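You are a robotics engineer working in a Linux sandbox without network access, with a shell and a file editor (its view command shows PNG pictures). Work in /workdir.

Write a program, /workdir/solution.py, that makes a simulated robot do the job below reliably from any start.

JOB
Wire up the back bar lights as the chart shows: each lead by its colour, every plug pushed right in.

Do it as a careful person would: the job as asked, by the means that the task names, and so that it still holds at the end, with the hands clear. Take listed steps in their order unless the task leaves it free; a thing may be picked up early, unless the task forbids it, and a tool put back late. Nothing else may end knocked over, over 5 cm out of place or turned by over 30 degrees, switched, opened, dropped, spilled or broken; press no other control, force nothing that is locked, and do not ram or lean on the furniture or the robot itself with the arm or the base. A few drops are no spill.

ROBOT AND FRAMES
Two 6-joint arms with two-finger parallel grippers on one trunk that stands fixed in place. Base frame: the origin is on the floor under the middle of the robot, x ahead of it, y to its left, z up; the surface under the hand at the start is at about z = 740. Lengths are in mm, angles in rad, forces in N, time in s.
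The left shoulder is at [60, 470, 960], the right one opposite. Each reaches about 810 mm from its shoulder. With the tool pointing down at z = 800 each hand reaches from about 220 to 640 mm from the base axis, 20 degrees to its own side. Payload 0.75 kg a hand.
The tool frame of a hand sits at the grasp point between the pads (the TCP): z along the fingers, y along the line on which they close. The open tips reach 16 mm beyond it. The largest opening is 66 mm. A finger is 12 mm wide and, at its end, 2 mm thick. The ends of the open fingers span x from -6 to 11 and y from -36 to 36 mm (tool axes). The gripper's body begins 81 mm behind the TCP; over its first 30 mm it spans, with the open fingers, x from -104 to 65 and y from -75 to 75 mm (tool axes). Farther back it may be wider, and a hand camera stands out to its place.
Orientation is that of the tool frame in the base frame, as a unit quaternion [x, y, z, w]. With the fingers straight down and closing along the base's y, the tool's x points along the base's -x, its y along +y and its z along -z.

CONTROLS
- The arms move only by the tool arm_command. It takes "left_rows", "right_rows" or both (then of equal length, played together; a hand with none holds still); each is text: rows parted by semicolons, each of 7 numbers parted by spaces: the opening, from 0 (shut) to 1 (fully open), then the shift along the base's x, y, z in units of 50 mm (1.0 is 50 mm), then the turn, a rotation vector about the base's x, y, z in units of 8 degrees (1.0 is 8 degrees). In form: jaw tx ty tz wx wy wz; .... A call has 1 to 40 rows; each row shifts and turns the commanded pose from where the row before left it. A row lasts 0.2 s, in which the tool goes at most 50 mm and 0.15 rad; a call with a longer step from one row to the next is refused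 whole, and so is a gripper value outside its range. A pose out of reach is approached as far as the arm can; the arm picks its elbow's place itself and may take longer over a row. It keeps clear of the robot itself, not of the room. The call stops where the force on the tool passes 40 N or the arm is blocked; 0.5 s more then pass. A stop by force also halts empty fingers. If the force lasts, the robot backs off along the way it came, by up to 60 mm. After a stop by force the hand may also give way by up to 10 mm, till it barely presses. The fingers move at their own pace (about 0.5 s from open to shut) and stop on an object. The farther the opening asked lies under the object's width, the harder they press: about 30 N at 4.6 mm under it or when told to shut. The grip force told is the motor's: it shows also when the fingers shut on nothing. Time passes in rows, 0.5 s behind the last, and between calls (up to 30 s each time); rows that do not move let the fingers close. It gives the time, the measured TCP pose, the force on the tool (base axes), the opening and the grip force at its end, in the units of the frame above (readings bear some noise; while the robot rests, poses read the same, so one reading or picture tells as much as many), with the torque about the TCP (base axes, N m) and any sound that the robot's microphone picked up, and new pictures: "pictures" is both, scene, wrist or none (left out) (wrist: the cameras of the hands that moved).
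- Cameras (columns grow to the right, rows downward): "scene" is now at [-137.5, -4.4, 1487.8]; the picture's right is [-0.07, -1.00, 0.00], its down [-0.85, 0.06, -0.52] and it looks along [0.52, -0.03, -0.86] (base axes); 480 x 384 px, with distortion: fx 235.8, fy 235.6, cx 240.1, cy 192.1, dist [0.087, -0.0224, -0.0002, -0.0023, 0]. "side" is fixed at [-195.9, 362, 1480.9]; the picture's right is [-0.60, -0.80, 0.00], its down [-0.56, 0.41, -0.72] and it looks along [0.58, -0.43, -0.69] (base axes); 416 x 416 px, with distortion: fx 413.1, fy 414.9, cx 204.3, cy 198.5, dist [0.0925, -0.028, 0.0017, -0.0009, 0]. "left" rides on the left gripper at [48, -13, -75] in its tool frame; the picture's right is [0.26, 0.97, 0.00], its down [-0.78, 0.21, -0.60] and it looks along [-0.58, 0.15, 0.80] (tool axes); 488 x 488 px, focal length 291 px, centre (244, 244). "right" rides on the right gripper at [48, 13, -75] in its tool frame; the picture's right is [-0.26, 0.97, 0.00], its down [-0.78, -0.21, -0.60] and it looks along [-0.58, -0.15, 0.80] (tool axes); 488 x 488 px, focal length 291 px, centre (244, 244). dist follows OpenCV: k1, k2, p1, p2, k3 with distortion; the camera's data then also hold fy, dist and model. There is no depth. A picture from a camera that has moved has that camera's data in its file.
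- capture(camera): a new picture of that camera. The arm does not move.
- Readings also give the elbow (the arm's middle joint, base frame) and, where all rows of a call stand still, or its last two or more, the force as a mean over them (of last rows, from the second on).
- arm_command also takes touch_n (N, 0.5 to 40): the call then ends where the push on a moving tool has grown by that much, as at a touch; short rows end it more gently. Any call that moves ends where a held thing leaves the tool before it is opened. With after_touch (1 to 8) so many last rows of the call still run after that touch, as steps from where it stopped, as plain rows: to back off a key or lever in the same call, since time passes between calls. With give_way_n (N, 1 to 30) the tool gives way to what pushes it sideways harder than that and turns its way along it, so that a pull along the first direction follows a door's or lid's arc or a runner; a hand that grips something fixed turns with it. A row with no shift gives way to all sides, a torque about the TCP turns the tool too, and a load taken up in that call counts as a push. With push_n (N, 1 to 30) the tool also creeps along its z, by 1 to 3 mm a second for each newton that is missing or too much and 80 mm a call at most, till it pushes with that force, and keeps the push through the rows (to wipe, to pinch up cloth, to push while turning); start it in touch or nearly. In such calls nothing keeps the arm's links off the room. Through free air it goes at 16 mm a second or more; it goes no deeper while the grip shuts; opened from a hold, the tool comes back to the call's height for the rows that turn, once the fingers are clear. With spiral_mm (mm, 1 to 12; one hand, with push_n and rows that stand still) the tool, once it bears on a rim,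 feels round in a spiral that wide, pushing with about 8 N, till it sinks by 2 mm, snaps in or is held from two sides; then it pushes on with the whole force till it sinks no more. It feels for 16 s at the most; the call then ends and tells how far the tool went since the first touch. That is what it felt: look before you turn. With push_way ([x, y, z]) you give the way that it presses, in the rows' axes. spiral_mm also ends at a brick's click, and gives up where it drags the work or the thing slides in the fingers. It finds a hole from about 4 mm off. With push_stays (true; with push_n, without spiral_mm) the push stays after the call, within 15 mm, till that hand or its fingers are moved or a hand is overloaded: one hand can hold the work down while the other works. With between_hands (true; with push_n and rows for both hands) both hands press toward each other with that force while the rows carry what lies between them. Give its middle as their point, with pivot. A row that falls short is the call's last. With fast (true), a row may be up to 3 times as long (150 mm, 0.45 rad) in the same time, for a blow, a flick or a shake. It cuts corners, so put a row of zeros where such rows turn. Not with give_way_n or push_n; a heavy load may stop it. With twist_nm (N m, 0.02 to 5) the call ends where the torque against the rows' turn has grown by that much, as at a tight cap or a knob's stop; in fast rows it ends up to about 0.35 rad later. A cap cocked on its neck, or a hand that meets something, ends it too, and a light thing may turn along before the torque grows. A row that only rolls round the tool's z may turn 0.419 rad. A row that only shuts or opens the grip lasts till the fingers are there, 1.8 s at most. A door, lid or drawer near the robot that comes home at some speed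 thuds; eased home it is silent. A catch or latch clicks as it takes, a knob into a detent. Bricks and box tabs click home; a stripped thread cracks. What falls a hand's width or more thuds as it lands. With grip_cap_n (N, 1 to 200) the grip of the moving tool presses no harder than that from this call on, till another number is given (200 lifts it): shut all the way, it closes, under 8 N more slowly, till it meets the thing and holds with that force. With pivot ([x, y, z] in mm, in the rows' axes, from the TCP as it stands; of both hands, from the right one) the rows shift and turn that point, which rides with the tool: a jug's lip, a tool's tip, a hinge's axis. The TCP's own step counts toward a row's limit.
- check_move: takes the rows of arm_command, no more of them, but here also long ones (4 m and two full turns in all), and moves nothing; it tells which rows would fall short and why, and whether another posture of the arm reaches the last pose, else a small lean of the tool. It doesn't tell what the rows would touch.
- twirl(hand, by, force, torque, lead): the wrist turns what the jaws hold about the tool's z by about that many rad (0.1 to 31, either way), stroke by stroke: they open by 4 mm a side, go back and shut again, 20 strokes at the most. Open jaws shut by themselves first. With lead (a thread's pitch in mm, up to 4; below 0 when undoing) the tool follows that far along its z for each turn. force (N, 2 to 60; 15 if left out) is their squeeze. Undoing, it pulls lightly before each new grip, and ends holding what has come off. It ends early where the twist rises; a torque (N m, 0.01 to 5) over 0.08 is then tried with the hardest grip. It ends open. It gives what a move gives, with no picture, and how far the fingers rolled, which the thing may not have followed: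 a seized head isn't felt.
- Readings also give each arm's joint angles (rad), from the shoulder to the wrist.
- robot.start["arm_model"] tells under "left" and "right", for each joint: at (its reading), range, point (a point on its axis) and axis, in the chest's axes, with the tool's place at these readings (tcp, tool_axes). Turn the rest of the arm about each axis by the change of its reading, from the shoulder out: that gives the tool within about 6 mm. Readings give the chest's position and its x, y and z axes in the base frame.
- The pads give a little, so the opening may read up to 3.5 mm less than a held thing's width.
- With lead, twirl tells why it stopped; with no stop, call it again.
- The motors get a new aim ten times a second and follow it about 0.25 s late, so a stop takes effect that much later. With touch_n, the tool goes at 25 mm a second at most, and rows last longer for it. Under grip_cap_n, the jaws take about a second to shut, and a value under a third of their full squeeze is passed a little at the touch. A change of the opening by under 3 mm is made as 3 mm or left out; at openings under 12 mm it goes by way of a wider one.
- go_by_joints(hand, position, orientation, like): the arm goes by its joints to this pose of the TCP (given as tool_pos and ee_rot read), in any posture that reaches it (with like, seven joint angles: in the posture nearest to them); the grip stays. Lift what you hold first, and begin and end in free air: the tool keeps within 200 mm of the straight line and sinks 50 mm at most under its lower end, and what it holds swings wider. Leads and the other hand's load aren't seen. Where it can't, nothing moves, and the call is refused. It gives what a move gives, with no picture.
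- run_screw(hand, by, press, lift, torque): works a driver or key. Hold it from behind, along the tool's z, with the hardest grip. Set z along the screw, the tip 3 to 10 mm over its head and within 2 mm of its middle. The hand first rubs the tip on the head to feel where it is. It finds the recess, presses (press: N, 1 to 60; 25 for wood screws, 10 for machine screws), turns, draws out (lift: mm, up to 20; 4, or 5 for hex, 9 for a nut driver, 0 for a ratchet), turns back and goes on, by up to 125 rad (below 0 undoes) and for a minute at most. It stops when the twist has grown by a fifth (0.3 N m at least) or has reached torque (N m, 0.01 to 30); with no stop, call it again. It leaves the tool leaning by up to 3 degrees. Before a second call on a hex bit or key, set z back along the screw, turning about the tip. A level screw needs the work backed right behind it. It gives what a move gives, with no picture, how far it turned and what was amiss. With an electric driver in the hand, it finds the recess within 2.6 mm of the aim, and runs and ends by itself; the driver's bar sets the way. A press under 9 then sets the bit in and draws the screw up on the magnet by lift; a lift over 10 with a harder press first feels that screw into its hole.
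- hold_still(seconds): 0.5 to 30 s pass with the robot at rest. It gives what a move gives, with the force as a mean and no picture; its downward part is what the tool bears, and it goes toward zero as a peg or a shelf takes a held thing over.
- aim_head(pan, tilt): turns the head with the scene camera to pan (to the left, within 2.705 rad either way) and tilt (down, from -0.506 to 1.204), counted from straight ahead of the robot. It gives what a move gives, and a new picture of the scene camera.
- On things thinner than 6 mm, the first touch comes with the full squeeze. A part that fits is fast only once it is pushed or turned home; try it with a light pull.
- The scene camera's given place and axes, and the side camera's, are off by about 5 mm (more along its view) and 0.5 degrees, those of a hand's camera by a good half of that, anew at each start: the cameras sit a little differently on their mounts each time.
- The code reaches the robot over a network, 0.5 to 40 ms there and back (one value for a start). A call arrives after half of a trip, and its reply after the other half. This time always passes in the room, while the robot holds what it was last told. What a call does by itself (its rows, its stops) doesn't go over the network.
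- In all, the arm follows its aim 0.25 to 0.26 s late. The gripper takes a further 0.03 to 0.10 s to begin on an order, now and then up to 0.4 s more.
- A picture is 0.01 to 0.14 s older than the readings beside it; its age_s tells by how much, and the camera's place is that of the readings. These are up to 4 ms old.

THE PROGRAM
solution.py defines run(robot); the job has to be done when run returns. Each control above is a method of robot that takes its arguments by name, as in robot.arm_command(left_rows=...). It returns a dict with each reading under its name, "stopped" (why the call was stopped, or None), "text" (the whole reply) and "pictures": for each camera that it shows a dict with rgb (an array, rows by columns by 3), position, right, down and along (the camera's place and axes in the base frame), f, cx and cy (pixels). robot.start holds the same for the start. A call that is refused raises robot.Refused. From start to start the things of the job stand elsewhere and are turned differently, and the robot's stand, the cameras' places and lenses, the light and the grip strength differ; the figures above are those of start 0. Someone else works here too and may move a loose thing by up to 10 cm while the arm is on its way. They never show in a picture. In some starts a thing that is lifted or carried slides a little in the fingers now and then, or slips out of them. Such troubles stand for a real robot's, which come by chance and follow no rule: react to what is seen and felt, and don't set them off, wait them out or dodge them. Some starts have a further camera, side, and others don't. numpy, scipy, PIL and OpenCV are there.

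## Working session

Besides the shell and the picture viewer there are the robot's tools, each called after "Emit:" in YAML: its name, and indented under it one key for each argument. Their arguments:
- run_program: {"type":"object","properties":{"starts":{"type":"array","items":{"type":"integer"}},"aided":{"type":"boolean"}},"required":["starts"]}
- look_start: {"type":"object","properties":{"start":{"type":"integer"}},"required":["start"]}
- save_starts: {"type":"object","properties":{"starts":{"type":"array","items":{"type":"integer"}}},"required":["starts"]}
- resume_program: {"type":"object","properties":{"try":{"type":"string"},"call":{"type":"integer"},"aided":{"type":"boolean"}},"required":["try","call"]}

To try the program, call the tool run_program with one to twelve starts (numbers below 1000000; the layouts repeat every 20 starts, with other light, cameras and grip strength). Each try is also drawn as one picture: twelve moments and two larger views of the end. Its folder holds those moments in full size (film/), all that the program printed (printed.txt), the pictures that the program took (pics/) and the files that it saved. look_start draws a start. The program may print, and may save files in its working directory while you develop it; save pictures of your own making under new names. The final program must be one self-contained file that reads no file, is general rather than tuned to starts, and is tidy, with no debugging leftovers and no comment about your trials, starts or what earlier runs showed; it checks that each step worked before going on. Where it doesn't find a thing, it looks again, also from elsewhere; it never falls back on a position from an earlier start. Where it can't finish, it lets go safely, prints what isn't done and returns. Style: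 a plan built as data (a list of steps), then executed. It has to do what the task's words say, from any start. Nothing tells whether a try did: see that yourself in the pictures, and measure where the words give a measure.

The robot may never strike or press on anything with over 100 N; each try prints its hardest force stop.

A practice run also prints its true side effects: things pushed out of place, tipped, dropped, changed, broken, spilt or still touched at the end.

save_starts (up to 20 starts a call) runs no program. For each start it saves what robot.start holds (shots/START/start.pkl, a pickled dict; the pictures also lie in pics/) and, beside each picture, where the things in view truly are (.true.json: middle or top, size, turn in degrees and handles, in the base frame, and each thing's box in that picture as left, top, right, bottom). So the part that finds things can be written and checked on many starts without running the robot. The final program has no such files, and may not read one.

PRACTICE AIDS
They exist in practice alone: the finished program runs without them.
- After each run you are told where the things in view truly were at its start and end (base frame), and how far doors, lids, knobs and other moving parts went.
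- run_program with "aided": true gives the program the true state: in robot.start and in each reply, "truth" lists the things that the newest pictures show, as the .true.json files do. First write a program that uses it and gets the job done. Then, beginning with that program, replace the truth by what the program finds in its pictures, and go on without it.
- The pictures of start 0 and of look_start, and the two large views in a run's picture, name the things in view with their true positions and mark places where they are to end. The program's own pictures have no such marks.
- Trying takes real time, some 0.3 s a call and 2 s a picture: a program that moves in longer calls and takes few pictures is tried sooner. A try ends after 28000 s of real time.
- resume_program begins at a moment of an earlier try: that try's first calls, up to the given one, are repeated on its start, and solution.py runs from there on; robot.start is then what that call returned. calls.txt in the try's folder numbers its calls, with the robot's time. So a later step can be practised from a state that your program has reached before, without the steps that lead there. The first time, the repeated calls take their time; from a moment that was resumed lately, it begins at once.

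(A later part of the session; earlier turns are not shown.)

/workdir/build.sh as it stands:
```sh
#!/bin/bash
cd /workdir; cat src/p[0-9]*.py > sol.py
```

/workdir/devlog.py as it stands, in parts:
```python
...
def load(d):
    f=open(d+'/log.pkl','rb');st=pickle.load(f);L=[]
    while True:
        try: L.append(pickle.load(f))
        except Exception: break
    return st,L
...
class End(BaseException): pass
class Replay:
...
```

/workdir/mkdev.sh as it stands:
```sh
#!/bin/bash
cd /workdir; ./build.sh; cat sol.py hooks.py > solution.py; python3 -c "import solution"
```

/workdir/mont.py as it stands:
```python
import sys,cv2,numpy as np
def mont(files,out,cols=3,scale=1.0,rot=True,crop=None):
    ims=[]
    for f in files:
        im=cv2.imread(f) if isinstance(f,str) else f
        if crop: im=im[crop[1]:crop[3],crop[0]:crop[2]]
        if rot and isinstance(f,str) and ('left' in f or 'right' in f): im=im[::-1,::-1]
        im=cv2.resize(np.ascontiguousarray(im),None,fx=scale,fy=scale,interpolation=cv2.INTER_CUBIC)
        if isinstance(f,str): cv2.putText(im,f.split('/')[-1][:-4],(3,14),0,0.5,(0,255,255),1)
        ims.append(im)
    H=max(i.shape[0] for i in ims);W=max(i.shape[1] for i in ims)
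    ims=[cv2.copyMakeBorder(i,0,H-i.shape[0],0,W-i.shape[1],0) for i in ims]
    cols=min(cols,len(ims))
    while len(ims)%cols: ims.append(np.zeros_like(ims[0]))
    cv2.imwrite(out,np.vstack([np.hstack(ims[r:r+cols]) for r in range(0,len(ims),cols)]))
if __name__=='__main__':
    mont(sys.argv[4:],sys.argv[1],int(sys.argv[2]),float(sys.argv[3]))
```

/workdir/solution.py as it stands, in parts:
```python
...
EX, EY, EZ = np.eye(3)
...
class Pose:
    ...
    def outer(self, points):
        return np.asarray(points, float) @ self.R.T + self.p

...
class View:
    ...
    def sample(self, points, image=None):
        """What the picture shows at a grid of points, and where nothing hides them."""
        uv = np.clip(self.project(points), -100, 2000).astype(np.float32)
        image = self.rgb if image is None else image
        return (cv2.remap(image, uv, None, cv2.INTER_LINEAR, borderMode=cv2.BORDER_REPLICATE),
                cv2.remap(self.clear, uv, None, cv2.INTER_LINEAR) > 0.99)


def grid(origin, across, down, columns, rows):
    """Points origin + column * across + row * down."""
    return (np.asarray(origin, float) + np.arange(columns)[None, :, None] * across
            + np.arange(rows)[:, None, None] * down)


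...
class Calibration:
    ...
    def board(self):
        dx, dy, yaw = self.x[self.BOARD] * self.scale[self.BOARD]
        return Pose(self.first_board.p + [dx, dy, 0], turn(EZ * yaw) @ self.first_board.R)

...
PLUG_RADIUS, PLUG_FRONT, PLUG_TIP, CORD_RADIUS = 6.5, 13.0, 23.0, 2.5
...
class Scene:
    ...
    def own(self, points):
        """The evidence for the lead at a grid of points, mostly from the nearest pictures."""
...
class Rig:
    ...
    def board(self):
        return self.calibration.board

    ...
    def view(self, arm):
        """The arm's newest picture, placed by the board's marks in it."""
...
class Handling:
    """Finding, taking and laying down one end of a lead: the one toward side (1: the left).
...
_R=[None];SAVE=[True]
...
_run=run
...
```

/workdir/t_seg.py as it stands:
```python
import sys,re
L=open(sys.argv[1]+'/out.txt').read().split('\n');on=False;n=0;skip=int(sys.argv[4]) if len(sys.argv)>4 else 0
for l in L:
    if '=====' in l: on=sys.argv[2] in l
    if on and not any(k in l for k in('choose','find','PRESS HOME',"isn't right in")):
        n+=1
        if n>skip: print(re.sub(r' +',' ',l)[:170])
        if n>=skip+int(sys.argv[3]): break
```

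```bash
cd /workdir && cat t_chart.py | head -30; ls shots | tr '\n' ' '; ls shots/0 shots/0/pics; cat src/p2_board.py | sed -n 1,75p
```

```text
import sys,glob,json,pickle; sys.path.insert(0,'/workdir')
import sol as S, numpy as np, cv2
from mont import mont
ims=[]
for k in range(20):
    st=pickle.load(open(f'shots/{k}/start.pkl','rb'))
    best=None
    for f in glob.glob(f'shots/{k}/**/*.true.json',recursive=True):
        t=json.load(open(f));t=t if isinstance(t,list) else t.get('things',t)
        for th in t:
            if 'chart' in str(th.get('name')): best=th
    print(k,best and (best.get('middle'),best.get('size')),end='; ')
0 1 10 11 12 13 14 15 16 17 18 19 2 3 4 5 6 7 8 9 shots/0:
pics
start.pkl

shots/0/pics:
000_left.json
000_left.png
000_left.true.json
000_right.json
000_right.png
000_right.true.json
000_scene.json
000_scene.png
000_scene.true.json
000_side.json
000_side.png
000_side.true.json
# ---------------------------------------------------------------- the board
# The board's frame: origin on the table under the middle of the row of front faces,
# x into the sockets, y to the left.

DECK_Z, SOCKET_Z, LID_Z = 14.0, 30.0, 54.0
TABLE_FRONT, TABLE_SIDE = -270.0, 650.0

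# name: middle y, width, depth, colour, shade of its print against the housing
DEVICES = {
    "power pack": (332.5, 110, 70, (45, 43, 40), 1),
    "dimmer": (192.5, 100, 70, (205, 205, 198), -1),
    "splitter": (12.5, 190, 60, (115, 120, 128), 1),
    "shelf light": (-152.5, 70, 70, (170, 170, 172), -1),
    "menu light": (-252.5, 70, 70, (185, 140, 30), -1),
    "till light": (-352.5, 70, 70, (25, 70, 50), 1),
}
LAMP_X, LAMP_RADIUS, LAMP_Z = 42.0, 24.0, 106.0

# name: device, y, the housing's shade between the hole (0) and its ring (1)
SOCKETS = {
    "power pack OUT": ("power pack", 307.5, 0.0),
    "dimmer IN": ("dimmer", 218.5, 1.0),
    "dimmer OUT": ("dimmer", 166.5, 1.0),
    "splitter IN": ("splitter", 81.5, 0.55),
    "splitter A": ("splitter", 35.5, 0.55),
    "splitter B": ("splitter", -10.5, 0.55),
    "splitter C": ("splitter", -56.5, 0.55),
    "shelf light": ("shelf light", -152.5, 1.0),
    "menu light": ("menu light", -252.5, 0.6),
    "till light": ("till light", -352.5, 0.15),
}

# device, face, text, middle y, middle z (front) or x (lid), width, height
LABELS = [
    ("power pack", "front", "OUT", 307.4, 45.6, 31.2, 10.5),
    ("dimmer", "front", "IN", 218.4, 45.4, 14.0, 10.5),
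    ("dimmer", "front", "OUT", 166.3, 45.5, 31.4, 10.5),
    ("splitter", "front", "IN", 81.6, 45.5, 14.0, 10.5),
    ("splitter", "front", "A", 35.8, 45.6, 10.6, 10.5),
    ("splitter", "front", "B", -10.4, 45.4, 9.3, 10.5),
    ("splitter", "front", "C", -56.5, 45.4, 9.9, 10.5),
    ("shelf light", "front", "SHELF", -152.2, 45.3, 40.3, 9.0),
    ("menu light", "front", "MENU", -252.2, 45.5, 39.1, 9.3),
    ("till light", "front", "TILL", -352.1, 45.4, 32.4, 10.7),
    ("power pack", "lid", "OUT", 307.5, 8.4, 34.2, 11.7),
    ("dimmer", "lid", "IN", 218.5, 8.2, 14.8, 11.5),
    ("dimmer", "lid", "OUT", 166.3, 8.3, 33.8, 11.5),
    ("splitter", "lid", "IN", 81.7, 7.0, 12.9, 10.0),
    ("splitter", "lid", "A", 35.6, 7.2, 9.8, 10.0),
    ("splitter", "lid", "B", -10.5, 7.0, 8.8, 10.0),
    ("splitter", "lid", "C", -56.5, 7.2, 9.5, 10.0),
    ("shelf light", "lid", "SHELF", -152.3, 8.5, 40.2, 9.0),
    ("menu light", "lid", "MENU", -252.3, 8.6, 39.0, 9.3),
    ("till light", "lid", "TILL", -352.4, 8.3, 35.7, 12.0),
    ("dimmer", "lid", "DIMMER", 192.3, 57.8, 83.7, 14.0),
    ("splitter", "lid", "SPLITTER", 12.8, 49.5, 94.7, 13.5),
]

# Bold capitals 72 high: the advance, then the strokes' middle lines as x, y, x, y, ...
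GLYPHS = {
    "A": (72, [7, 0, 36, 70, 64, 0], [17, 22, 55, 22]),
    "B": (72, [14, 37, 46, 37, 57, 32, 60, 21, 56, 10, 45, 6, 14, 6, 14, 66, 44, 66, 54, 62,
               56, 52, 53, 42, 46, 37]),
    "C": (72, [61, 51, 53, 63, 38, 67, 22, 62, 13, 48, 12, 30, 18, 12, 29, 5, 44, 5, 55, 11,
               61, 23]),
    "D": (72, [14, 6, 14, 66, 42, 66, 54, 59, 60, 44, 60, 28, 54, 13, 42, 6, 14, 6]),
    "E": (67, [61, 66, 14, 66, 14, 6, 62, 6], [14, 37, 58, 37]),
    "F": (61, [57, 66, 14, 66, 14, 0], [14, 35, 54, 35]),
    "H": (72, [14, 0, 14, 72], [58, 0, 58, 72], [14, 37, 58, 37]),
    "I": (28, [14, 0, 14, 72]),
    "L": (61, [14, 72, 14, 6, 58, 6]),
    "M": (83, [13, 0, 13, 72], [18, 70, 42, 2, 65, 70], [70, 72, 70, 0]),
    "N": (72, [13, 0, 13, 72], [17, 68, 55, 4], [59, 0, 59, 72]),
    "O": (78, [39, 67, 24, 63, 14, 51, 11, 36, 14, 20, 24, 8, 39, 5, 54, 8, 64, 20, 67, 36,
               64, 51, 54, 63, 39, 67]),
```

```bash
cd /workdir && cat > t_chart2.py <<'EOF'
import glob,re,cv2,numpy as np,os
from mont import mont
ims=[]
for k in range(20):
    best=None
    for d in sorted(glob.glob('runs/0[01]*_start*'),reverse=True):
        if int(d.split('start')[1])%20!=k or not os.path.exists(d+'/out.txt'): continue
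        L=[l for l in open(d+'/out.txt') if re.search(r' gap splitter (C|B)',l)]
        if L:
            f='%s/%03d_gap.jpg'%(d,int(L[-1].split()[0]))
            if os.path.exists(f): best=f;break
    if not best: print('none',k);continue
    im=cv2.imread(best)[:420];im=cv2.resize(im,None,fx=.4,fy=.4,interpolation=cv2.INTER_AREA);cv2.putText(im,str(k),(3,16),0,.6,(0,255,255),2);ims.append(im)
mont(ims,'v/m.png',4)
EOF
python3 t_chart2.py
```

```text
(no output)
```

View /workdir/v/m.png

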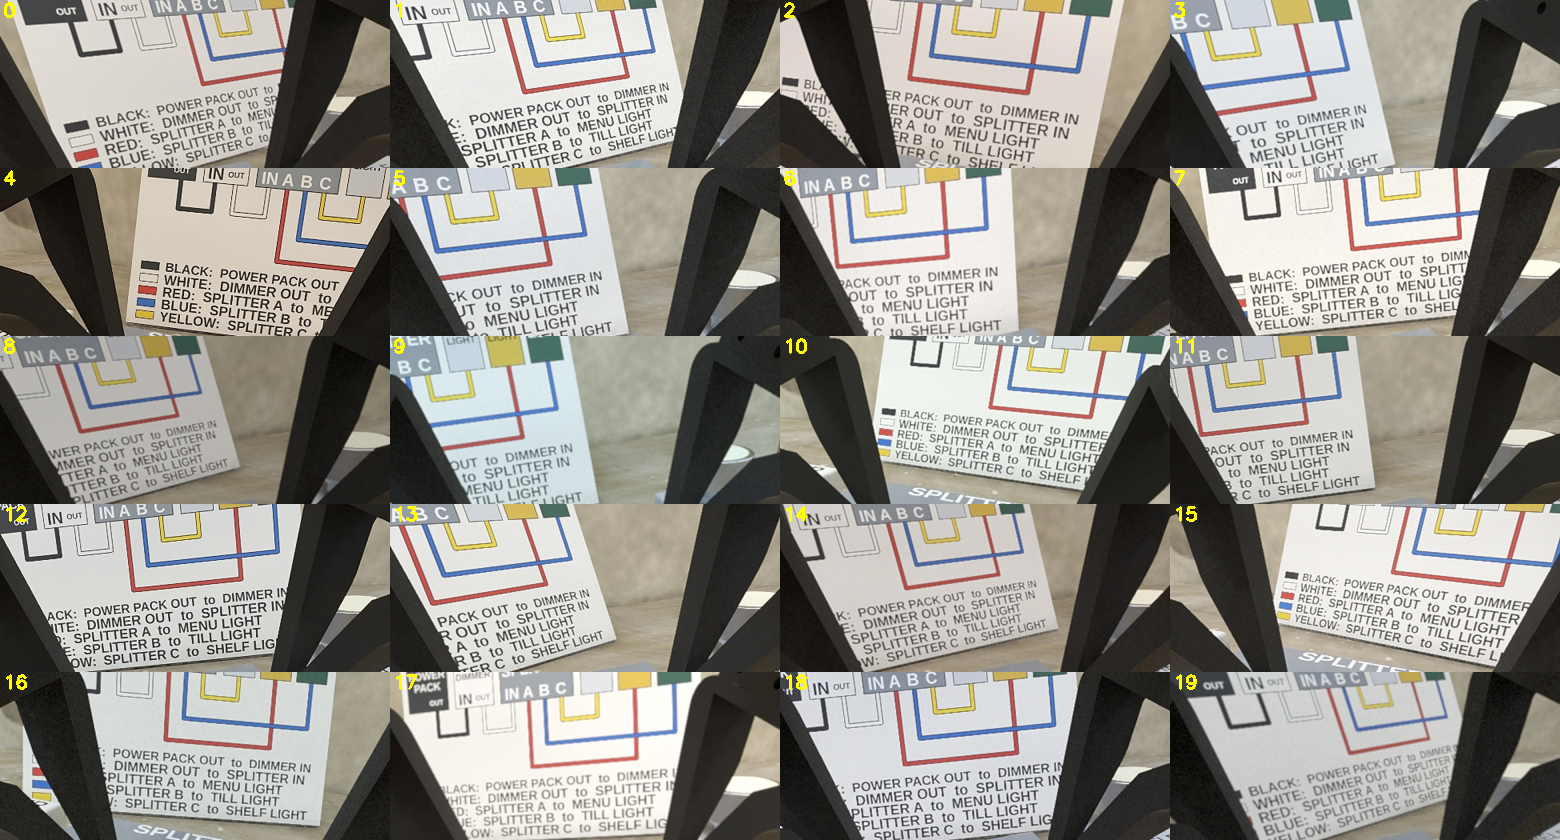

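```bash
cd /workdir && ./mkdev.sh; grep -c "depth > 15" solution.py
```

```text
1
```

Emit:
run_program:
  starts: [103,113,114,115,116,117,118,119,100,101,102,104]

```text
start 103: the program ran to its end; ended at 767 s after 363 calls; force stops 0; side effects: none; picture: runs/020_start103/film.png
truly, at the start (base frame, mm): black lead middle [448.0, 214.0, 743.0]; black plug middle [446.0, 351.0, 747.0], turned -1.0 degrees; black plug middle [450.0, 77.0, 747.0], turned 1.0 degrees; white lead middle [462.0, -274.0, 743.0]; white plug middle [476.0, -138.0, 746.0], turned 169.0 degrees; white plug middle [464.0, -410.0, 746.0], turned -175.0 degrees; red lead middle [411.0, 11.0, 747.0]; red plug middle [439.0, 232.0, 747.0], turned -163.0 degrees; red plug middle [364.0, -213.0, 747.0], turned -178.0 degrees; blue lead middle [414.0, 55.0, 743.0]; blue plug middle [383.0, 309.0, 746.0], turned -173.0 degrees; blue plug middle [403.0, -198.0, 746.0], turned 163.0 degrees; yellow lead middle [360.0, 87.0, 744.0]; yellow plug middle [348.0, 282.0, 746.0], turned -175.0 degrees; yellow plug middle [408.0, -99.0, 747.0], turned -136.0 degrees
truly, at the end (base frame, mm): black lead middle [408.0, 263.0, 764.0]; black plug middle [482.0, 310.0, 770.0], turned 77.0 degrees; black plug middle [482.0, 221.0, 770.0], turned -79.0 degrees; white lead middle [408.0, 124.0, 761.0]; white plug middle [482.0, 169.0, 770.0], turned 91.0 degrees; white plug middle [482.0, 84.0, 769.0], turned -105.0 degrees; red lead middle [380.0, -115.0, 756.0]; red plug middle [482.0, 38.0, 770.0], turned 90.0 degrees; red plug middle [481.0, -250.0, 770.0], turned 102.0 degrees; blue lead middle [383.0, -166.0, 751.0]; blue plug middle [482.0, -8.0, 770.0], turned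 -89.0 degrees; blue plug middle [482.0, -350.0, 770.0], turned 90.0 degrees; yellow lead middle [379.0, -110.0, 755.0]; yellow plug middle [482.0, -54.0, 770.0], turned 93.0 degrees; yellow plug middle [482.0, -150.0, 770.0], turned -94.0 degrees

start 113: the program ran to its end; ended at 654 s after 322 calls; force stops 0; side effects: none; picture: runs/020_start113/film.png
truly, at the start (base frame, mm): black lead middle [400.0, 202.0, 743.0]; black plug middle [387.0, 339.0, 746.0], turned 5.0 degrees; black plug middle [413.0, 66.0, 746.0], turned 6.0 degrees; white lead middle [340.0, -223.0, 743.0]; white plug middle [339.0, -86.0, 746.0], turned 0.0 degrees; white plug middle [343.0, -360.0, 746.0], turned 1.0 degrees; red lead middle [298.0, 75.0, 743.0]; red plug middle [296.0, 312.0, 746.0], turned -3.0 degrees; red plug middle [301.0, -162.0, 746.0], turned 3.0 degrees; blue lead middle [250.0, 81.0, 743.0]; blue plug middle [228.0, 337.0, 746.0], turned 2.0 degrees; blue plug middle [269.0, -175.0, 746.0], turned 13.0 degrees; yellow lead middle [224.0, 28.0, 743.0]; yellow plug middle [189.0, 219.0, 746.0], turned -158.0 degrees; yellow plug middle [224.0, -168.0, 746.0], turned 178.0 degrees
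truly, at the end (base frame, mm): black lead middle [358.0, 263.0, 762.0]; black plug middle [432.0, 310.0, 770.0], turned 74.0 degrees; black plug middle [432.0, 221.0, 770.0], turned -94.0 degrees; white lead middle [358.0, 124.0, 760.0]; white plug middle [432.0, 169.0, 769.0], turned 102.0 degrees; white plug middle [432.0, 84.0, 770.0], turned 92.0 degrees; red lead middle [329.0, -105.0, 753.0]; red plug middle [432.0, 38.0, 770.0], turned 36.0 degrees; red plug middle [431.0, -250.0, 770.0], turned 91.0 degrees; blue lead middle [329.0, -181.0, 753.0]; blue plug middle [431.0, -8.0, 771.0], turned 68.0 degrees; blue plug middle [432.0, -350.0, 770.0], turned 90.0 degrees; yellow lead middle [328.0, -107.0, 757.0]; yellow plug middle [432.0, -54.0, 770.0], turned 90.0 degrees; yellow plug middle [432.0, -150.0, 770.0], turned -90.0 degrees

start 114: the program ran to its end; ended at 725 s after 355 calls; force stops 1, the hardest at 40 N; side effects: none; picture: runs/020_start114/film.png
truly, at the start (base frame, mm): black lead middle [331.0, 228.0, 743.0]; black plug middle [308.0, 363.0, 746.0], turned 9.0 degrees; black plug middle [355.0, 94.0, 746.0], turned 11.0 degrees; white lead middle [375.0, -203.0, 743.0]; white plug middle [383.0, -66.0, 746.0], turned -4.0 degrees; white plug middle [368.0, -339.0, 746.0], turned -2.0 degrees; red lead middle [355.0, -77.0, 743.0]; red plug middle [399.0, 156.0, 746.0], turned -14.0 degrees; red plug middle [312.0, -310.0, 746.0], turned -8.0 degrees; blue lead middle [247.0, -60.0, 743.0]; blue plug middle [272.0, 196.0, 746.0], turned -173.0 degrees; blue plug middle [222.0, -315.0, 746.0], turned 8.0 degrees; yellow lead middle [229.0, 65.0, 743.0]; yellow plug middle [235.0, 262.0, 746.0], turned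 -180.0 degrees; yellow plug middle [195.0, -127.0, 746.0], turned 160.0 degrees
truly, at the end (base frame, mm): black lead middle [358.0, 263.0, 765.0]; black plug middle [432.0, 310.0, 771.0], turned -36.0 degrees; black plug middle [432.0, 221.0, 770.0], turned -73.0 degrees; white lead middle [358.0, 124.0, 760.0]; white plug middle [432.0, 169.0, 770.0], turned 96.0 degrees; white plug middle [431.0, 84.0, 769.0], turned 101.0 degrees; red lead middle [329.0, -106.0, 753.0]; red plug middle [432.0, 38.0, 770.0], turned 96.0 degrees; red plug middle [431.0, -250.0, 770.0], turned 87.0 degrees; blue lead middle [328.0, -180.0, 755.0]; blue plug middle [432.0, -8.0, 770.0], turned 92.0 degrees; blue plug middle [432.0, -350.0, 770.0], turned 91.0 degrees; yellow lead middle [329.0, -108.0, 755.0]; yellow plug middle [432.0, -54.0, 770.0], turned 89.0 degrees; yellow plug middle [432.0, -150.0, 770.0], turned -103.0 degrees

start 115: the program ran to its end; ended at 659 s after 320 calls; force stops 0; side effects: none; picture: runs/020_start115/film.png
truly, at the start (base frame, mm): black lead middle [454.0, 185.0, 743.0]; black plug middle [458.0, 322.0, 746.0], turned -2.0 degrees; black plug middle [450.0, 48.0, 746.0], turned -1.0 degrees; white lead middle [400.0, -148.0, 745.0]; white plug middle [430.0, -15.0, 746.0], turned -17.0 degrees; white plug middle [387.0, -284.0, 746.0], turned -6.0 degrees; red lead middle [401.0, 1.0, 743.0]; red plug middle [366.0, 235.0, 746.0], turned 7.0 degrees; red plug middle [433.0, -233.0, 746.0], turned 2.0 degrees; blue lead middle [334.0, 111.0, 744.0]; blue plug middle [333.0, 367.0, 746.0], turned 177.0 degrees; blue plug middle [332.0, -145.0, 746.0], turned 179.0 degrees; yellow lead middle [337.0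, 197.0, 743.0]; yellow plug middle [387.0, 387.0, 746.0], turned 171.0 degrees; yellow plug middle [288.0, 7.0, 746.0], turned -7.0 degrees
truly, at the end (base frame, mm): black lead middle [408.0, 364.0, 761.0]; black plug middle [482.0, 410.0, 770.0], turned 91.0 degrees; black plug middle [482.0, 321.0, 770.0], turned -91.0 degrees; white lead middle [409.0, 224.0, 760.0]; white plug middle [482.0, 269.0, 769.0], turned -96.0 degrees; white plug middle [482.0, 184.0, 770.0], turned 93.0 degrees; red lead middle [378.0, -9.0, 753.0]; red plug middle [482.0, 138.0, 770.0], turned 83.0 degrees; red plug middle [482.0, -150.0, 770.0], turned -116.0 degrees; blue lead middle [378.0, -80.0, 753.0]; blue plug middle [482.0, 92.0, 770.0], turned 87.0 degrees; blue plug middle [482.0, -250.0, 770.0], turned 94.0 degrees; yellow lead middle [386.0, 13.0, 754.0]; yellow plug middle [482.0, 46.0, 770.0], turned 90.0 degrees; yellow plug middle [482.0, -50.0, 770.0], turned -92.0 degrees

start 116: the program ran to its end; ended at 648 s after 312 calls; force stops 1, the hardest at 40 N; side effects: none; picture: runs/020_start116/film.png
truly, at the start (base frame, mm): black lead middle [450.0, 332.0, 743.0]; black plug middle [444.0, 469.0, 746.0], turned 2.0 degrees; black plug middle [457.0, 196.0, 746.0], turned 3.0 degrees; white lead middle [459.0, -89.0, 743.0]; white plug middle [478.0, 46.0, 746.0], turned -8.0 degrees; white plug middle [441.0, -225.0, 746.0], turned -7.0 degrees; red lead middle [413.0, 121.0, 743.0]; red plug middle [405.0, 357.0, 746.0], turned -2.0 degrees; red plug middle [420.0, -116.0, 746.0], turned 4.0 degrees; blue lead middle [352.0, 12.0, 743.0]; blue plug middle [380.0, 267.0, 746.0], turned -29.0 degrees; blue plug middle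 [324.0, -244.0, 746.0], turned 3.0 degrees; yellow lead middle [325.0, 165.0, 744.0]; yellow plug middle [325.0, 361.0, 746.0], turned -178.0 degrees; yellow plug middle [278.0, -23.0, 746.0], turned 156.0 degrees
truly, at the end (base frame, mm): black lead middle [458.0, 364.0, 761.0]; black plug middle [532.0, 410.0, 770.0], turned 91.0 degrees; black plug middle [532.0, 321.0, 770.0], turned -97.0 degrees; white lead middle [458.0, 225.0, 761.0]; white plug middle [532.0, 269.0, 770.0], turned -73.0 degrees; white plug middle [531.0, 184.0, 769.0], turned 117.0 degrees; red lead middle [429.0, -6.0, 753.0]; red plug middle [532.0, 138.0, 770.0], turned 94.0 degrees; red plug middle [532.0, -150.0, 770.0], turned 95.0 degrees; blue lead middle [427.0, -79.0, 755.0]; blue plug middle [532.0, 92.0, 770.0], turned 95.0 degrees; blue plug middle [531.0, -250.0, 770.0], turned 96.0 degrees; yellow lead middle [428.0, -6.0, 756.0]; yellow plug middle [532.0, 46.0, 770.0], turned 90.0 degrees; yellow plug middle [532.0, -51.0, 770.0], turned -89.0 degrees

start 117: the program ran to its end; ended at 683 s after 334 calls; force stops 0; side effects: none; picture: runs/020_start117/film.png
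truly, at the start (base frame, mm): black lead middle [430.0, 122.0, 743.0]; black plug middle [448.0, 258.0, 746.0], turned -8.0 degrees; black plug middle [413.0, -13.0, 746.0], turned -7.0 degrees; white lead middle [409.0, -224.0, 743.0]; white plug middle [426.0, -88.0, 746.0], turned -7.0 degrees; white plug middle [393.0, -359.0, 746.0], turned -6.0 degrees; red lead middle [342.0, 53.0, 743.0]; red plug middle [327.0, 289.0, 746.0], turned 0.0 degrees; red plug middle [357.0, -183.0, 746.0], turned 6.0 degrees; blue lead middle [368.0, -17.0, 743.0]; blue plug middle [364.0, 240.0, 746.0], turned -171.0 degrees; blue plug middle [372.0, -273.0, 746.0], turned 12.0 degrees; yellow lead middle [281.0, -35.0, 743.0]; yellow plug middle [279.0, 162.0, 746.0], turned -174.0 degrees; yellow plug middle [283.0, -231.0, 746.0], turned 31.0 degrees
truly, at the end (base frame, mm): black lead middle [408.0, 213.0, 764.0]; black plug middle [482.0, 260.0, 771.0], turned -43.0 degrees; black plug middle [482.0, 171.0, 770.0], turned 85.0 degrees; white lead middle [408.0, 74.0, 760.0]; white plug middle [482.0, 119.0, 769.0], turned -97.0 degrees; white plug middle [482.0, 34.0, 770.0], turned 92.0 degrees; red lead middle [379.0, -159.0, 753.0]; red plug middle [482.0, -12.0, 770.0], turned -89.0 degrees; red plug middle [482.0, -300.0, 770.0], turned 96.0 degrees; blue lead middle [380.0, -227.0, 751.0]; blue plug middle [482.0, -58.0, 770.0], turned -137.0 degrees; blue plug middle [482.0, -400.0, 770.0], turned 92.0 degrees; yellow lead middle [379.0, -156.0, 755.0]; yellow plug middle [482.0, -104.0, 770.0], turned 90.0 degrees; yellow plug middle [482.0, -200.0, 770.0], turned 119.0 degrees

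start 118: the program ran to its end; ended at 2027 s after 888 calls; force stops 1, the hardest at 51 N; side effects: none; picture: runs/020_start118/film.png
truly, at the start (base frame, mm): black lead middle [391.0, 85.0, 743.0]; black plug middle [378.0, 221.0, 746.0], turned -174.0 degrees; black plug middle [402.0, -52.0, 746.0], turned -176.0 degrees; white lead middle [367.0, -109.0, 746.0]; white plug middle [391.0, 25.0, 750.0], turned -13.0 degrees; white plug middle [362.0, -245.0, 746.0], turned 0.0 degrees; red lead middle [357.0, 80.0, 743.0]; red plug middle [331.0, 315.0, 746.0], turned 6.0 degrees; red plug middle [385.0, -154.0, 746.0], turned 2.0 degrees; blue lead middle [317.0, 84.0, 743.0]; blue plug middle [295.0, 340.0, 746.0], turned -164.0 degrees; blue plug middle [338.0, -171.0, 746.0], turned 16.0 degrees; yellow lead middle [246.0, -9.0, 743.0]; yellow plug middle [243.0, 187.0, 746.0], turned -173.0 degrees; yellow plug middle [248.0, -206.0, 746.0], turned 32.0 degrees
truly, at the end (base frame, mm): black lead middle [358.0, 263.0, 762.0]; black plug middle [432.0, 310.0, 770.0], turned 90.0 degrees; black plug middle [432.0, 221.0, 770.0], turned -86.0 degrees; white lead middle [358.0, 124.0, 761.0]; white plug middle [432.0, 169.0, 770.0], turned 95.0 degrees; white plug middle [432.0, 84.0, 770.0], turned 113.0 degrees; red lead middle [340.0, -99.0, 752.0]; red plug middle [431.0, 38.0, 771.0], turned 75.0 degrees; red plug middle [431.0, -250.0, 770.0], turned 102.0 degrees; blue lead middle [332.0, -184.0, 752.0]; blue plug middle [432.0, -8.0, 770.0], turned -94.0 degrees; blue plug middle [432.0, -350.0, 770.0], turned 91.0 degrees; yellow lead middle [262.0, -201.0, 751.0]; yellow plug middle [148.0, -232.0, 638.0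], turned -155.0 degrees; yellow plug middle [430.0, -151.0, 770.0], turned -85.0 degrees

start 119: the program ran to its end; ended at 763 s after 365 calls; force stops 0; side effects: none; picture: runs/020_start119/film.png
truly, at the start (base frame, mm): black lead middle [379.0, 233.0, 743.0]; black plug middle [410.0, 367.0, 746.0], turned -13.0 degrees; black plug middle [345.0, 101.0, 746.0], turned -17.0 degrees; white lead middle [365.0, -116.0, 745.0]; white plug middle [346.0, 20.0, 746.0], turned -171.0 degrees; white plug middle [372.0, -252.0, 746.0], turned -178.0 degrees; red lead middle [371.0, 94.0, 744.0]; red plug middle [315.0, 324.0, 746.0], turned 11.0 degrees; red plug middle [427.0, -136.0, 746.0], turned 5.0 degrees; blue lead middle [375.0, -63.0, 743.0]; blue plug middle [390.0, 190.0, 746.0], turned 7.0 degrees; blue plug middle [341.0, -316.0, 746.0], turned -5.0 degrees; yellow lead middle [236.0, 67.0, 743.0]; yellow plug middle [264.0, 262.0, 746.0], turned 177.0 degrees; yellow plug middle [208.0, -127.0, 746.0], turned 23.0 degrees
truly, at the end (base frame, mm): black lead middle [357.0, 267.0, 767.0]; black plug middle [432.0, 310.0, 771.0], turned 91.0 degrees; black plug middle [432.0, 221.0, 770.0], turned -90.0 degrees; white lead middle [358.0, 124.0, 763.0]; white plug middle [432.0, 169.0, 770.0], turned -87.0 degrees; white plug middle [432.0, 84.0, 770.0], turned 91.0 degrees; red lead middle [332.0, -103.0, 756.0]; red plug middle [432.0, 38.0, 770.0], turned -90.0 degrees; red plug middle [432.0, -250.0, 770.0], turned 90.0 degrees; blue lead middle [330.0, -180.0, 752.0]; blue plug middle [432.0, -8.0, 770.0], turned 86.0 degrees; blue plug middle [432.0, -350.0, 770.0], turned 91.0 degrees; yellow lead middle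 [329.0, -108.0, 755.0]; yellow plug middle [432.0, -54.0, 770.0], turned 90.0 degrees; yellow plug middle [432.0, -150.0, 770.0], turned 114.0 degrees

start 100: the program ran to its end; ended at 1239 s after 558 calls; force stops 2, the hardest at 40 N; side effects: none; picture: runs/020_start100/film.png
truly, at the start (base frame, mm): black lead middle [349.0, 128.0, 743.0]; black plug middle [351.0, 265.0, 746.0], turned -1.0 degrees; black plug middle [349.0, -8.0, 746.0], turned 0.0 degrees; white lead middle [394.0, -218.0, 743.0]; white plug middle [383.0, -81.0, 746.0], turned 4.0 degrees; white plug middle [406.0, -354.0, 746.0], turned 5.0 degrees; red lead middle [357.0, -103.0, 743.0]; red plug middle [398.0, 131.0, 746.0], turned -15.0 degrees; red plug middle [316.0, -336.0, 746.0], turned -6.0 degrees; blue lead middle [270.0, 21.0, 743.0]; blue plug middle [224.0, 273.0, 746.0], turned -142.0 degrees; blue plug middle [257.0, -227.0, 746.0], turned -25.0 degrees; yellow lead middle [289.0, 74.0, 743.0]; yellow plug middle [279.0, 271.0, 746.0], turned -177.0 degrees; yellow plug middle [286.0, -122.0, 747.0], turned 176.0 degrees; wiring chart middle [713.0, -96.0, 873.0], turned -79.0 degrees
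truly, at the end (base frame, mm): black lead middle [359.0, 263.0, 763.0]; black plug middle [432.0, 310.0, 770.0], turned 89.0 degrees; black plug middle [432.0, 221.0, 770.0], turned -90.0 degrees; white lead middle [359.0, 124.0, 760.0]; white plug middle [432.0, 169.0, 769.0], turned -92.0 degrees; white plug middle [432.0, 84.0, 770.0], turned 91.0 degrees; red lead middle [328.0, -104.0, 753.0]; red plug middle [431.0, 38.0, 771.0], turned 73.0 degrees; red plug middle [431.0, -250.0, 770.0], turned 71.0 degrees; blue lead middle [346.0, -187.0, 767.0]; blue plug middle [432.0, -350.0, 770.0], turned -91.0 degrees; blue plug middle [431.0, -8.0, 771.0], turned 92.0 degrees; yellow lead middle [329.0, -108.0, 755.0]; yellow plug middle [432.0, -54.0, 770.0], turned 91.0 degrees; yellow plug middle [431.0, -150.0, 770.0], turned -100.0 degrees

start 101: the program ran to its end; ended at 641 s after 317 calls; force stops 0; side effects: none; picture: runs/020_start101/film.png
truly, at the start (base frame, mm): black lead middle [360.0, 198.0, 743.0]; black plug middle [372.0, 334.0, 746.0], turned -6.0 degrees; black plug middle [348.0, 62.0, 746.0], turned -4.0 degrees; white lead middle [360.0, -248.0, 743.0]; white plug middle [364.0, -111.0, 746.0], turned -2.0 degrees; white plug middle [358.0, -384.0, 746.0], turned -1.0 degrees; red lead middle [324.0, -89.0, 743.0]; red plug middle [327.0, 148.0, 746.0], turned -17.0 degrees; red plug middle [321.0, -325.0, 746.0], turned 50.0 degrees; blue lead middle [293.0, -1.0, 743.0]; blue plug middle [281.0, 255.0, 746.0], turned -175.0 degrees; blue plug middle [259.0, -251.0, 746.0], turned 157.0 degrees; yellow lead middle [223.0, 112.0, 743.0]; yellow plug middle [233.0, 308.0, 746.0], turned -177.0 degrees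; yellow plug middle [213.0, -85.0, 746.0], turned 28.0 degrees; wiring chart middle [710.0, -5.0, 873.0], turned -83.0 degrees
truly, at the end (base frame, mm): black lead middle [358.0, 264.0, 761.0]; black plug middle [432.0, 310.0, 770.0], turned -88.0 degrees; black plug middle [432.0, 221.0, 770.0], turned -169.0 degrees; white lead middle [358.0, 124.0, 761.0]; white plug middle [432.0, 169.0, 770.0], turned 92.0 degrees; white plug middle [432.0, 84.0, 770.0], turned 107.0 degrees; red lead middle [330.0, -104.0, 753.0]; red plug middle [432.0, 38.0, 770.0], turned 91.0 degrees; red plug middle [432.0, -250.0, 770.0], turned -161.0 degrees; blue lead middle [329.0, -180.0, 753.0]; blue plug middle [432.0, -8.0, 770.0], turned -103.0 degrees; blue plug middle [432.0, -350.0, 770.0], turned 95.0 degrees; yellow lead middle [328.0, -107.0, 756.0]; yellow plug middle [432.0, -54.0, 770.0], turned 89.0 degrees; yellow plug middle [432.0, -150.0, 770.0], turned 94.0 degrees

start 102: the program ran to its end; ended at 658 s after 329 calls; force stops 0; side effects: none; picture: runs/020_start102/film.png
truly, at the start (base frame, mm): black lead middle [376.0, 231.0, 743.0]; black plug middle [381.0, 368.0, 746.0], turned -2.0 degrees; black plug middle [372.0, 94.0, 746.0], turned -1.0 degrees; white lead middle [290.0, -161.0, 743.0]; white plug middle [290.0, -24.0, 746.0], turned 0.0 degrees; white plug middle [291.0, -297.0, 746.0], turned 1.0 degrees; red lead middle [373.0, -9.0, 743.0]; red plug middle [408.0, 222.0, 746.0], turned -135.0 degrees; red plug middle [338.0, -241.0, 746.0], turned 170.0 degrees; blue lead middle [353.0, 103.0, 743.0]; blue plug middle [324.0, 358.0, 746.0], turned 8.0 degrees; blue plug middle [395.0, -148.0, 746.0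], turned 6.0 degrees; yellow lead middle [232.0, 45.0, 743.0]; yellow plug middle [249.0, 241.0, 746.0], turned -179.0 degrees; yellow plug middle [215.0, -151.0, 746.0], turned 26.0 degrees; wiring chart middle [675.0, 166.0, 873.0], turned -88.0 degrees
truly, at the end (base frame, mm): black lead middle [358.0, 313.0, 762.0]; black plug middle [432.0, 360.0, 770.0], turned 88.0 degrees; black plug middle [432.0, 271.0, 770.0], turned -87.0 degrees; white lead middle [358.0, 174.0, 762.0]; white plug middle [432.0, 219.0, 770.0], turned 91.0 degrees; white plug middle [432.0, 134.0, 770.0], turned 99.0 degrees; red lead middle [329.0, -56.0, 753.0]; red plug middle [432.0, 88.0, 771.0], turned 81.0 degrees; red plug middle [432.0, -200.0, 770.0], turned -99.0 degrees; blue lead middle [328.0, -130.0, 756.0]; blue plug middle [432.0, 42.0, 770.0], turned -92.0 degrees; blue plug middle [431.0, -300.0, 770.0], turned 87.0 degrees; yellow lead middle [329.0, -58.0, 755.0]; yellow plug middle [431.0, -4.0, 770.0], turned 89.0 degrees; yellow plug middle [432.0, -100.0, 770.0], turned 130.0 degrees; wiring chart middle [675.0, 166.0, 873.0], turned -88.0 degrees

start 104: the program ran to its end; ended at 695 s after 336 calls; force stops 0; side effects: none; picture: runs/020_start104/film.png
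truly, at the start (base frame, mm): black lead middle [364.0, 193.0, 744.0]; black plug middle [392.0, 327.0, 746.0], turned -10.0 degrees; black plug middle [340.0, 58.0, 746.0], turned -11.0 degrees; white lead middle [334.0, -179.0, 745.0]; white plug middle [397.0, -58.0, 747.0], turned -28.0 degrees; white plug middle [285.0, -307.0, 746.0], turned -20.0 degrees; red lead middle [358.0, 98.0, 743.0]; red plug middle [327.0, 333.0, 746.0], turned 7.0 degrees; red plug middle [389.0, -137.0, 746.0], turned 8.0 degrees; blue lead middle [312.0, 132.0, 743.0]; blue plug middle [291.0, 388.0, 746.0], turned -163.0 degrees; blue plug middle [334.0, -124.0, 746.0], turned 16.0 degrees; yellow lead middle [222.0, 151.0, 743.0]; yellow plug middle [237.0, 347.0, 746.0], turned -178.0 degrees; yellow plug middle [208.0, -45.0, 746.0], turned 27.0 degrees; wiring chart middle [727.0, -2.0, 873.0], turned -83.0 degrees
truly, at the end (base frame, mm): black lead middle [359.0, 314.0, 762.0]; black plug middle [432.0, 360.0, 770.0], turned -90.0 degrees; black plug middle [432.0, 271.0, 770.0], turned 90.0 degrees; white lead middle [358.0, 174.0, 761.0]; white plug middle [432.0, 219.0, 769.0], turned -93.0 degrees; white plug middle [432.0, 134.0, 770.0], turned 91.0 degrees; red lead middle [333.0, -63.0, 752.0]; red plug middle [431.0, 88.0, 770.0], turned 78.0 degrees; red plug middle [432.0, -200.0, 770.0], turned 96.0 degrees; blue lead middle [330.0, -124.0, 753.0]; blue plug middle [432.0, 42.0, 770.0], turned -118.0 degrees; blue plug middle [432.0, -300.0, 770.0], turned 88.0 degrees; yellow lead middle [328.0, -56.0, 757.0]; yellow plug middle [431.0, -4.0, 770.0], turned 87.0 degrees; yellow plug middle [432.0, -100.0, 770.0], turned 105.0 degrees
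```

```bash
cd /workdir; python3 t_seg.py runs/020_start118 "yellow" 46 | cut -c1-150; tail -3 runs/020_start118/out.txt
```

```text
 41 ===== yellow shelf light {('r', 20): 0.0, ('r', 15): 0.2, ('r', 25): 0.2}
 45 close_in 0s right behind 3 pitch 10 roll -10 FIT clutter 0.00 cost 0.9 plug (240,-205,-90°) [0.98]
 48 take w 11.5 N 33.3 miss [-0.9 -0.6 0.7]
 49 hold True [ 0.3 -0.2 -0. ] pitch 0.9 0.22 [ 78 89 -41] w 11.5 tip [-3.6 -2.8] roll 0
 51 push from [-4.1 0.7 -0.2] [-5.4 -4.6 1.7] w 11.5
 65 SNAP True -3.4/6,-8 -2.5/7,-6 -1.5/5,-5 0.2/5,-4 0.9/7,-5 2.0/10,-6 2.9/13,-5 4.3/12,-2 4.8/20,-10 5.1/21,-8 7.8/26,-8 10.0/28,-8* 10.1/35,-10 10.
 67 gap shelf light -0.3 [ 0.3 0.2 -0.1] 0.23 [ 54 92 -43] 6
163 ===== yellow splitter C {('r', 20): 0.0, ('r', 15): 0.2, ('r', 25): 0.2}
Left for later: no yellow plug is in sight.
522 ===== yellow splitter C {('r', 20): 0.0, ('r', 15): 0.2, ('r', 25): 0.2}
629 TROUBLE in close_in : the yellow plug isn't to be had where it was seen
Left for later: no yellow plug is in sight.
702 ===== yellow splitter C {('r', 20): 0.0, ('r', 15): 0.2, ('r', 25): 0.2}
809 TROUBLE in close_in : the yellow plug isn't to be had where it was seen
Left for later: no yellow plug is in sight.
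887 gap power pack OUT -0.7 [ 0.7 -0.  -0.4] 0.37 [ 38  68 -48] 2
Not done: yellow lead into splitter C
888 END real 2143 cpu 107
```

```bash
cd /workdir && sed -n 1,200p runs/020_start118/out.txt | grep -n -E "=====|find|TROUBLE|STOP|rest at|Left" | sed -n 8,40p | cut -c1-150; ls runs/020_start118/*survey.jpg runs/020_start118/*rest.jpg | tr '\n' ' ' | sed 's#runs/020_start118/##g'
```

```text
15: 41 find 1 ['(311,589,91°)0.79/0.79', '(317,314,-87°)0.39/0.84']
16: 41 ===== yellow shelf light {('r', 20): 0.0, ('r', 15): 0.2, ('r', 25): 0.2}
17: 43 find 1 ['(240,-206,-90°)0.94/0.94']
25: 67 ===== red menu light {('r', 20): 0.5, ('r', 15): 0.8, ('r', 25): 0.8}
26: 71 find 4 ['(377,-157,-87°)0.70/0.70']
30: 76 rest at 0s (357,-265,-90°)
31: 83 find 3 ['(359,-266,-86°)0.92/0.92']
39:104 ===== blue till light {('r', 20): 1.0, ('r', 15): 1.2, ('r', 25): 1.3}
40:111 find 7 ['(335,-173,-83°)0.61/0.61']
44:116 rest at 0s (297,-229,-90°)
45:117 STOP row 4 (right hand): force at 51 N 
46:117 TROUBLE in lay_down : a move was cut short: stopped in row 4 (right hand): the force on the tool passed its limit at 51 N (the readi
47:128 find 5 ['(342,-165,-83°)0.63/0.63', '(298,345,94°)0.39/0.84']
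51:133 rest at 0s (309,-277,-90°)
52:139 find 2 ['(303,-277,-94°)0.81/0.81']
60:163 ===== yellow splitter C {('r', 20): 0.0, ('r', 15): 0.2, ('r', 25): 0.2}
61:196 TROUBLE in find : no yellow plug is in sight
62:232 TROUBLE in find : no yellow plug is in sight
63:267 TROUBLE in find : no yellow plug is in sight
64:303 TROUBLE in find : no yellow plug is in sight
65:338 TROUBLE in find : no yellow plug is in sight
66:Left for later: no yellow plug is in sight.
67:338 ===== blue splitter B {('r', 25): 0.4, ('r', 20): 0.4, ('r', 30): 0.5}
68:340 find 1 ['(320,101,84°)0.90/0.90']
72:345 rest at 0s (273,60,90°)
73:350 find 1 ['(273,63,94°)0.83/0.83']
81:373 ===== red splitter A {('l', 20): 0.0, ('l', 15): 0.2, ('l', 25): 0.2}
82:375 find 1 ['(333,132,85°)0.94/0.94']
90:398 ===== black aside {}
91:402 find 4 ['(380,587,91°)0.76/0.76', '(384,315,-89°)0.25/0.70']
92:402 ===== white splitter IN {('l', 20): 0.0, ('l', 15): 0.2, ('l', 25): 0.2}
93:403 find 1 ['(325,314,-87°)0.88/0.88']
101:429 ===== white dimmer OUT {('l', 20): 0.0, ('l', 15): 0.2, ('l', 25): 0.5}
015_survey.jpg 020_rest.jpg 028_survey.jpg 031_survey.jpg 036_rest.jpg 041_survey.jpg 043_survey.jpg 071_survey.jpg 076_rest.jpg 083_survey.jpg 111_survey.jpg 116_rest.jpg 128_survey.jpg 133_rest.jpg 139_survey.jpg 340_survey.jpg 345_rest.jpg 350_survey.jpg 375_survey.jpg 402_survey.jpg 403_survey.jpg 430_survey.jpg 460_survey.jpg 488_survey.jpg 627_survey.jpg 807_survey.jpg 
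```

```bash
cd /workdir && d=runs/020_start118; python3 mont.py v/m.png 1 0.8 $d/043_survey.jpg $d/071_survey.jpg $d/111_survey.jpg $d/627_survey.jpg
```

```text
(no output)
```

View /workdir/v/m.png

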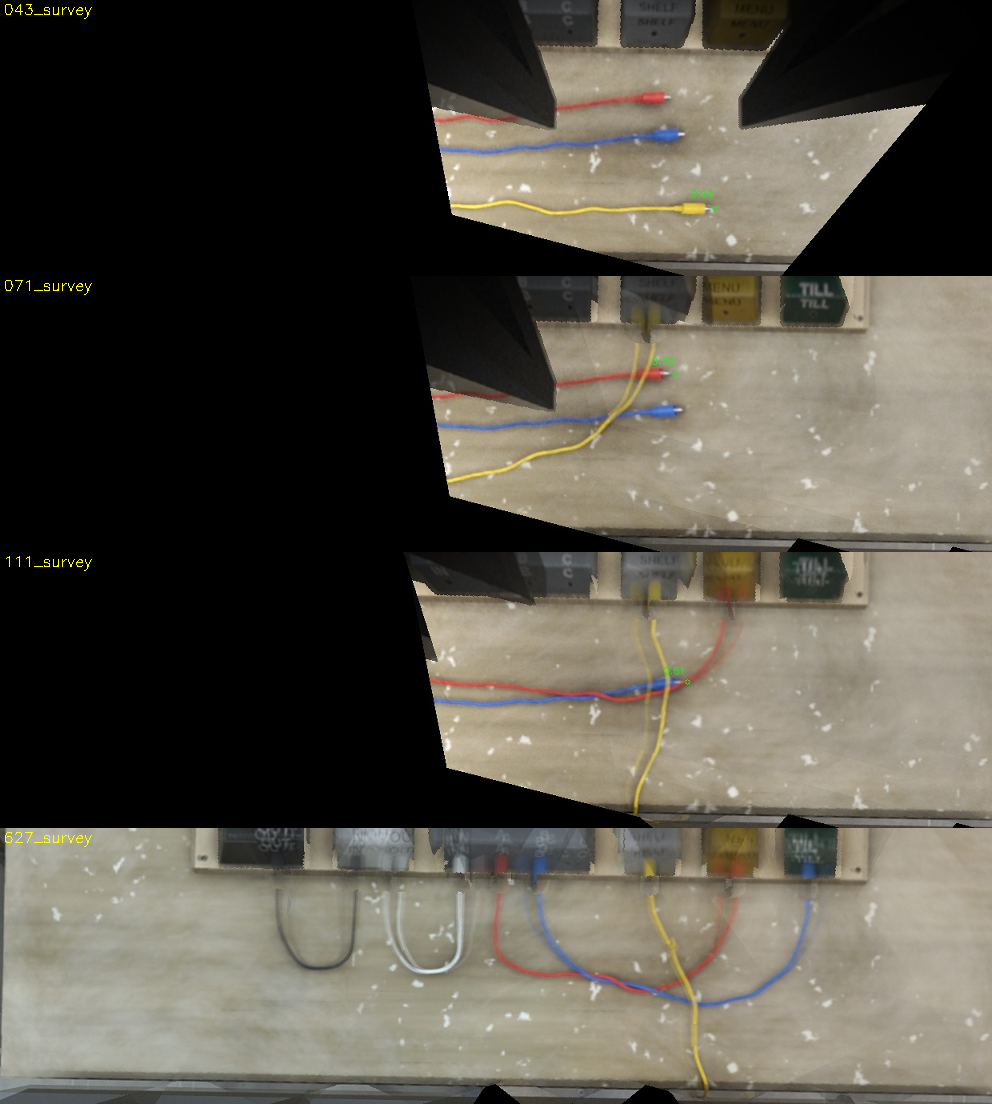

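```bash
cd /workdir && grep -E "^(6[23][0-9]|80[0-9]) " runs/020_start118/out.txt | cut -c1-170; cat t_rep.py devlog.py
```

```text
627 find 24 ['(285,-207,-168°)0.55/0.00']
627 choose 0s right behind 78 pitch 0 roll 0 relay clutter 0.00 cost 11.9 plug (285,-207,-168°)
629 TROUBLE in close_in : the yellow plug isn't to be had where it was seen
807 find 24 ['(307,-198,-155°)0.55/0.00']
807 choose 0s right behind 30 pitch 0 roll 0 relay clutter 0.00 cost 10.8 plug (307,-198,-155°)
809 TROUBLE in close_in : the yellow plug isn't to be had where it was seen
import sys,os,io; sys.path.insert(0,'/workdir')
import solution as S
from devlog import *
os.makedirs('/workdir/v/off',exist_ok=True);d=os.path.abspath(sys.argv[1]);os.chdir('/workdir/v/off')
a,b=int(sys.argv[2]),int(sys.argv[3])
R=Replay(d);S._R[0]=R;R.calls=R.calls[:b]
say=S.say;S.say=lambda *x:len(R.log)>=a and say(*x)
try: S._run(R)
except End: pass
import pickle,sys,os,glob,json,cv2,numpy as np
class Proxy:
    def __init__(s,robot):
        s._r=robot;s.start=robot.start;s.Refused=robot.Refused;s.log=[];s.f=open('log.pkl','wb');pickle.dump(robot.start,s.f)
    def __getattr__(s,name):
        fn=getattr(s._r,name)
        def call(**kw):
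            try: r=fn(**kw)
            except s.Refused as e:
                pickle.dump(('call',name,kw,str(e)),s.f);print('REFUSED',e);raise
            light=dict(r)
            if r.get('pictures'): light['pictures']={c:dict(p,rgb=cv2.imencode('.png',p['rgb'])[1]) for c,p in r['pictures'].items()}
            pickle.dump(('call',name,kw,light),s.f);s.f.flush();s.log.append(name);s.last=r
            return r
        return call
    def note(s,tag,**kw): pickle.dump(('note',tag,kw,len(s.log)),s.f);s.f.flush()
def load(d):
    f=open(d+'/log.pkl','rb');st=pickle.load(f);L=[]
    while True:
        try: L.append(pickle.load(f))
        except Exception: break
    return st,L
def unpack(r):
    if isinstance(r,dict) and r.get('pictures'): r=dict(r,pictures={c:dict(p,rgb=cv2.imdecode(p['rgb'],1)) for c,p in r['pictures'].items()})
    return r
class End(BaseException): pass
class Replay:
    class Refused(Exception): pass
    def __init__(s,d):
        s.start,L=load(d);s.calls=[l for l in L if l[0]=='call'];s.log=[]
    def __getattr__(s,name):
        def call(**kw):
            if len(s.log)>=len(s.calls): raise End()
            _,n,k,r=s.calls[len(s.log)];s.log.append(n)
            if n!=name or k.get('pictures')!=kw.get('pictures') or set(k)!=set(kw): print('DIVERGED at',len(s.log),n,name);raise End()
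            if isinstance(r,str): raise s.Refused(r)
            s.last=unpack(r);return s.last
        return call
    def note(s,*a,**k): pass
def extra(r): return [l for l in r['text'].split('\n') if not l.startswith(('left_','right_','time','chest','head','truth')) and 'joints allow' not in l]
```

```bash
cd /workdir && cat > t_dangle.py <<'EOF'
import sys,os,pickle; sys.path.insert(0,'/workdir')
import solution as S, numpy as np, cv2
from devlog import *
d=os.path.abspath(sys.argv[1]);os.chdir('/workdir/v/off');S.SAVE[0]=False
R=Replay(d);S._R[0]=R;S.say=lambda *x:None
ch=S.Handling.candidates
def c(s):
    if len(R.log)>=int(sys.argv[2]):
        rig=s.rig;rig.robot=None;pickle.dump(s,open('/workdir/v/dangle%s.pkl'%sys.argv[2],'wb'));raise End()
    return ch(s)
S.Handling.candidates=c
try: S._run(R)
except End: pass
EOF
python3 t_dangle.py runs/020_start118 196; python3 t_dangle.py runs/020_start118 627; cat > t_d2.py <<'EOF'
import sys,pickle; sys.path.insert(0,'/workdir')
import solution as S, numpy as np, cv2
from solution import *
ims=[]
for n in (196,627):
    h=pickle.load(open('v/dangle%d.pkl'%n,'rb'));sc=h.scene;print(len(sc.looks),sc.board.p)
    cells = sc.board.outer(grid([-10, 100, CORD_RADIUS], -1 * EY, -1 * EX, 500, 290))
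    o=sc.own(cells);V=np.array([np.where(s,v,np.nan) for v,s in (view.sample(cells,own) for view,own,_ in sc.looks)])
    ims+=[np.uint8(127+127*o),np.uint8(255*np.nan_to_num((V>0.3).sum(0)/np.maximum(np.isfinite(V).sum(0),1)))]
cv2.imwrite('v/m.png',np.vstack([np.hstack(ims[:2]),np.hstack(ims[2:])]))
EOF
python3 t_d2.py
```

```text
Left for later: no yellow plug is in sight.
24 [441.4  -2.6 740. ]
24 [440.8  -1.8 740. ]
```

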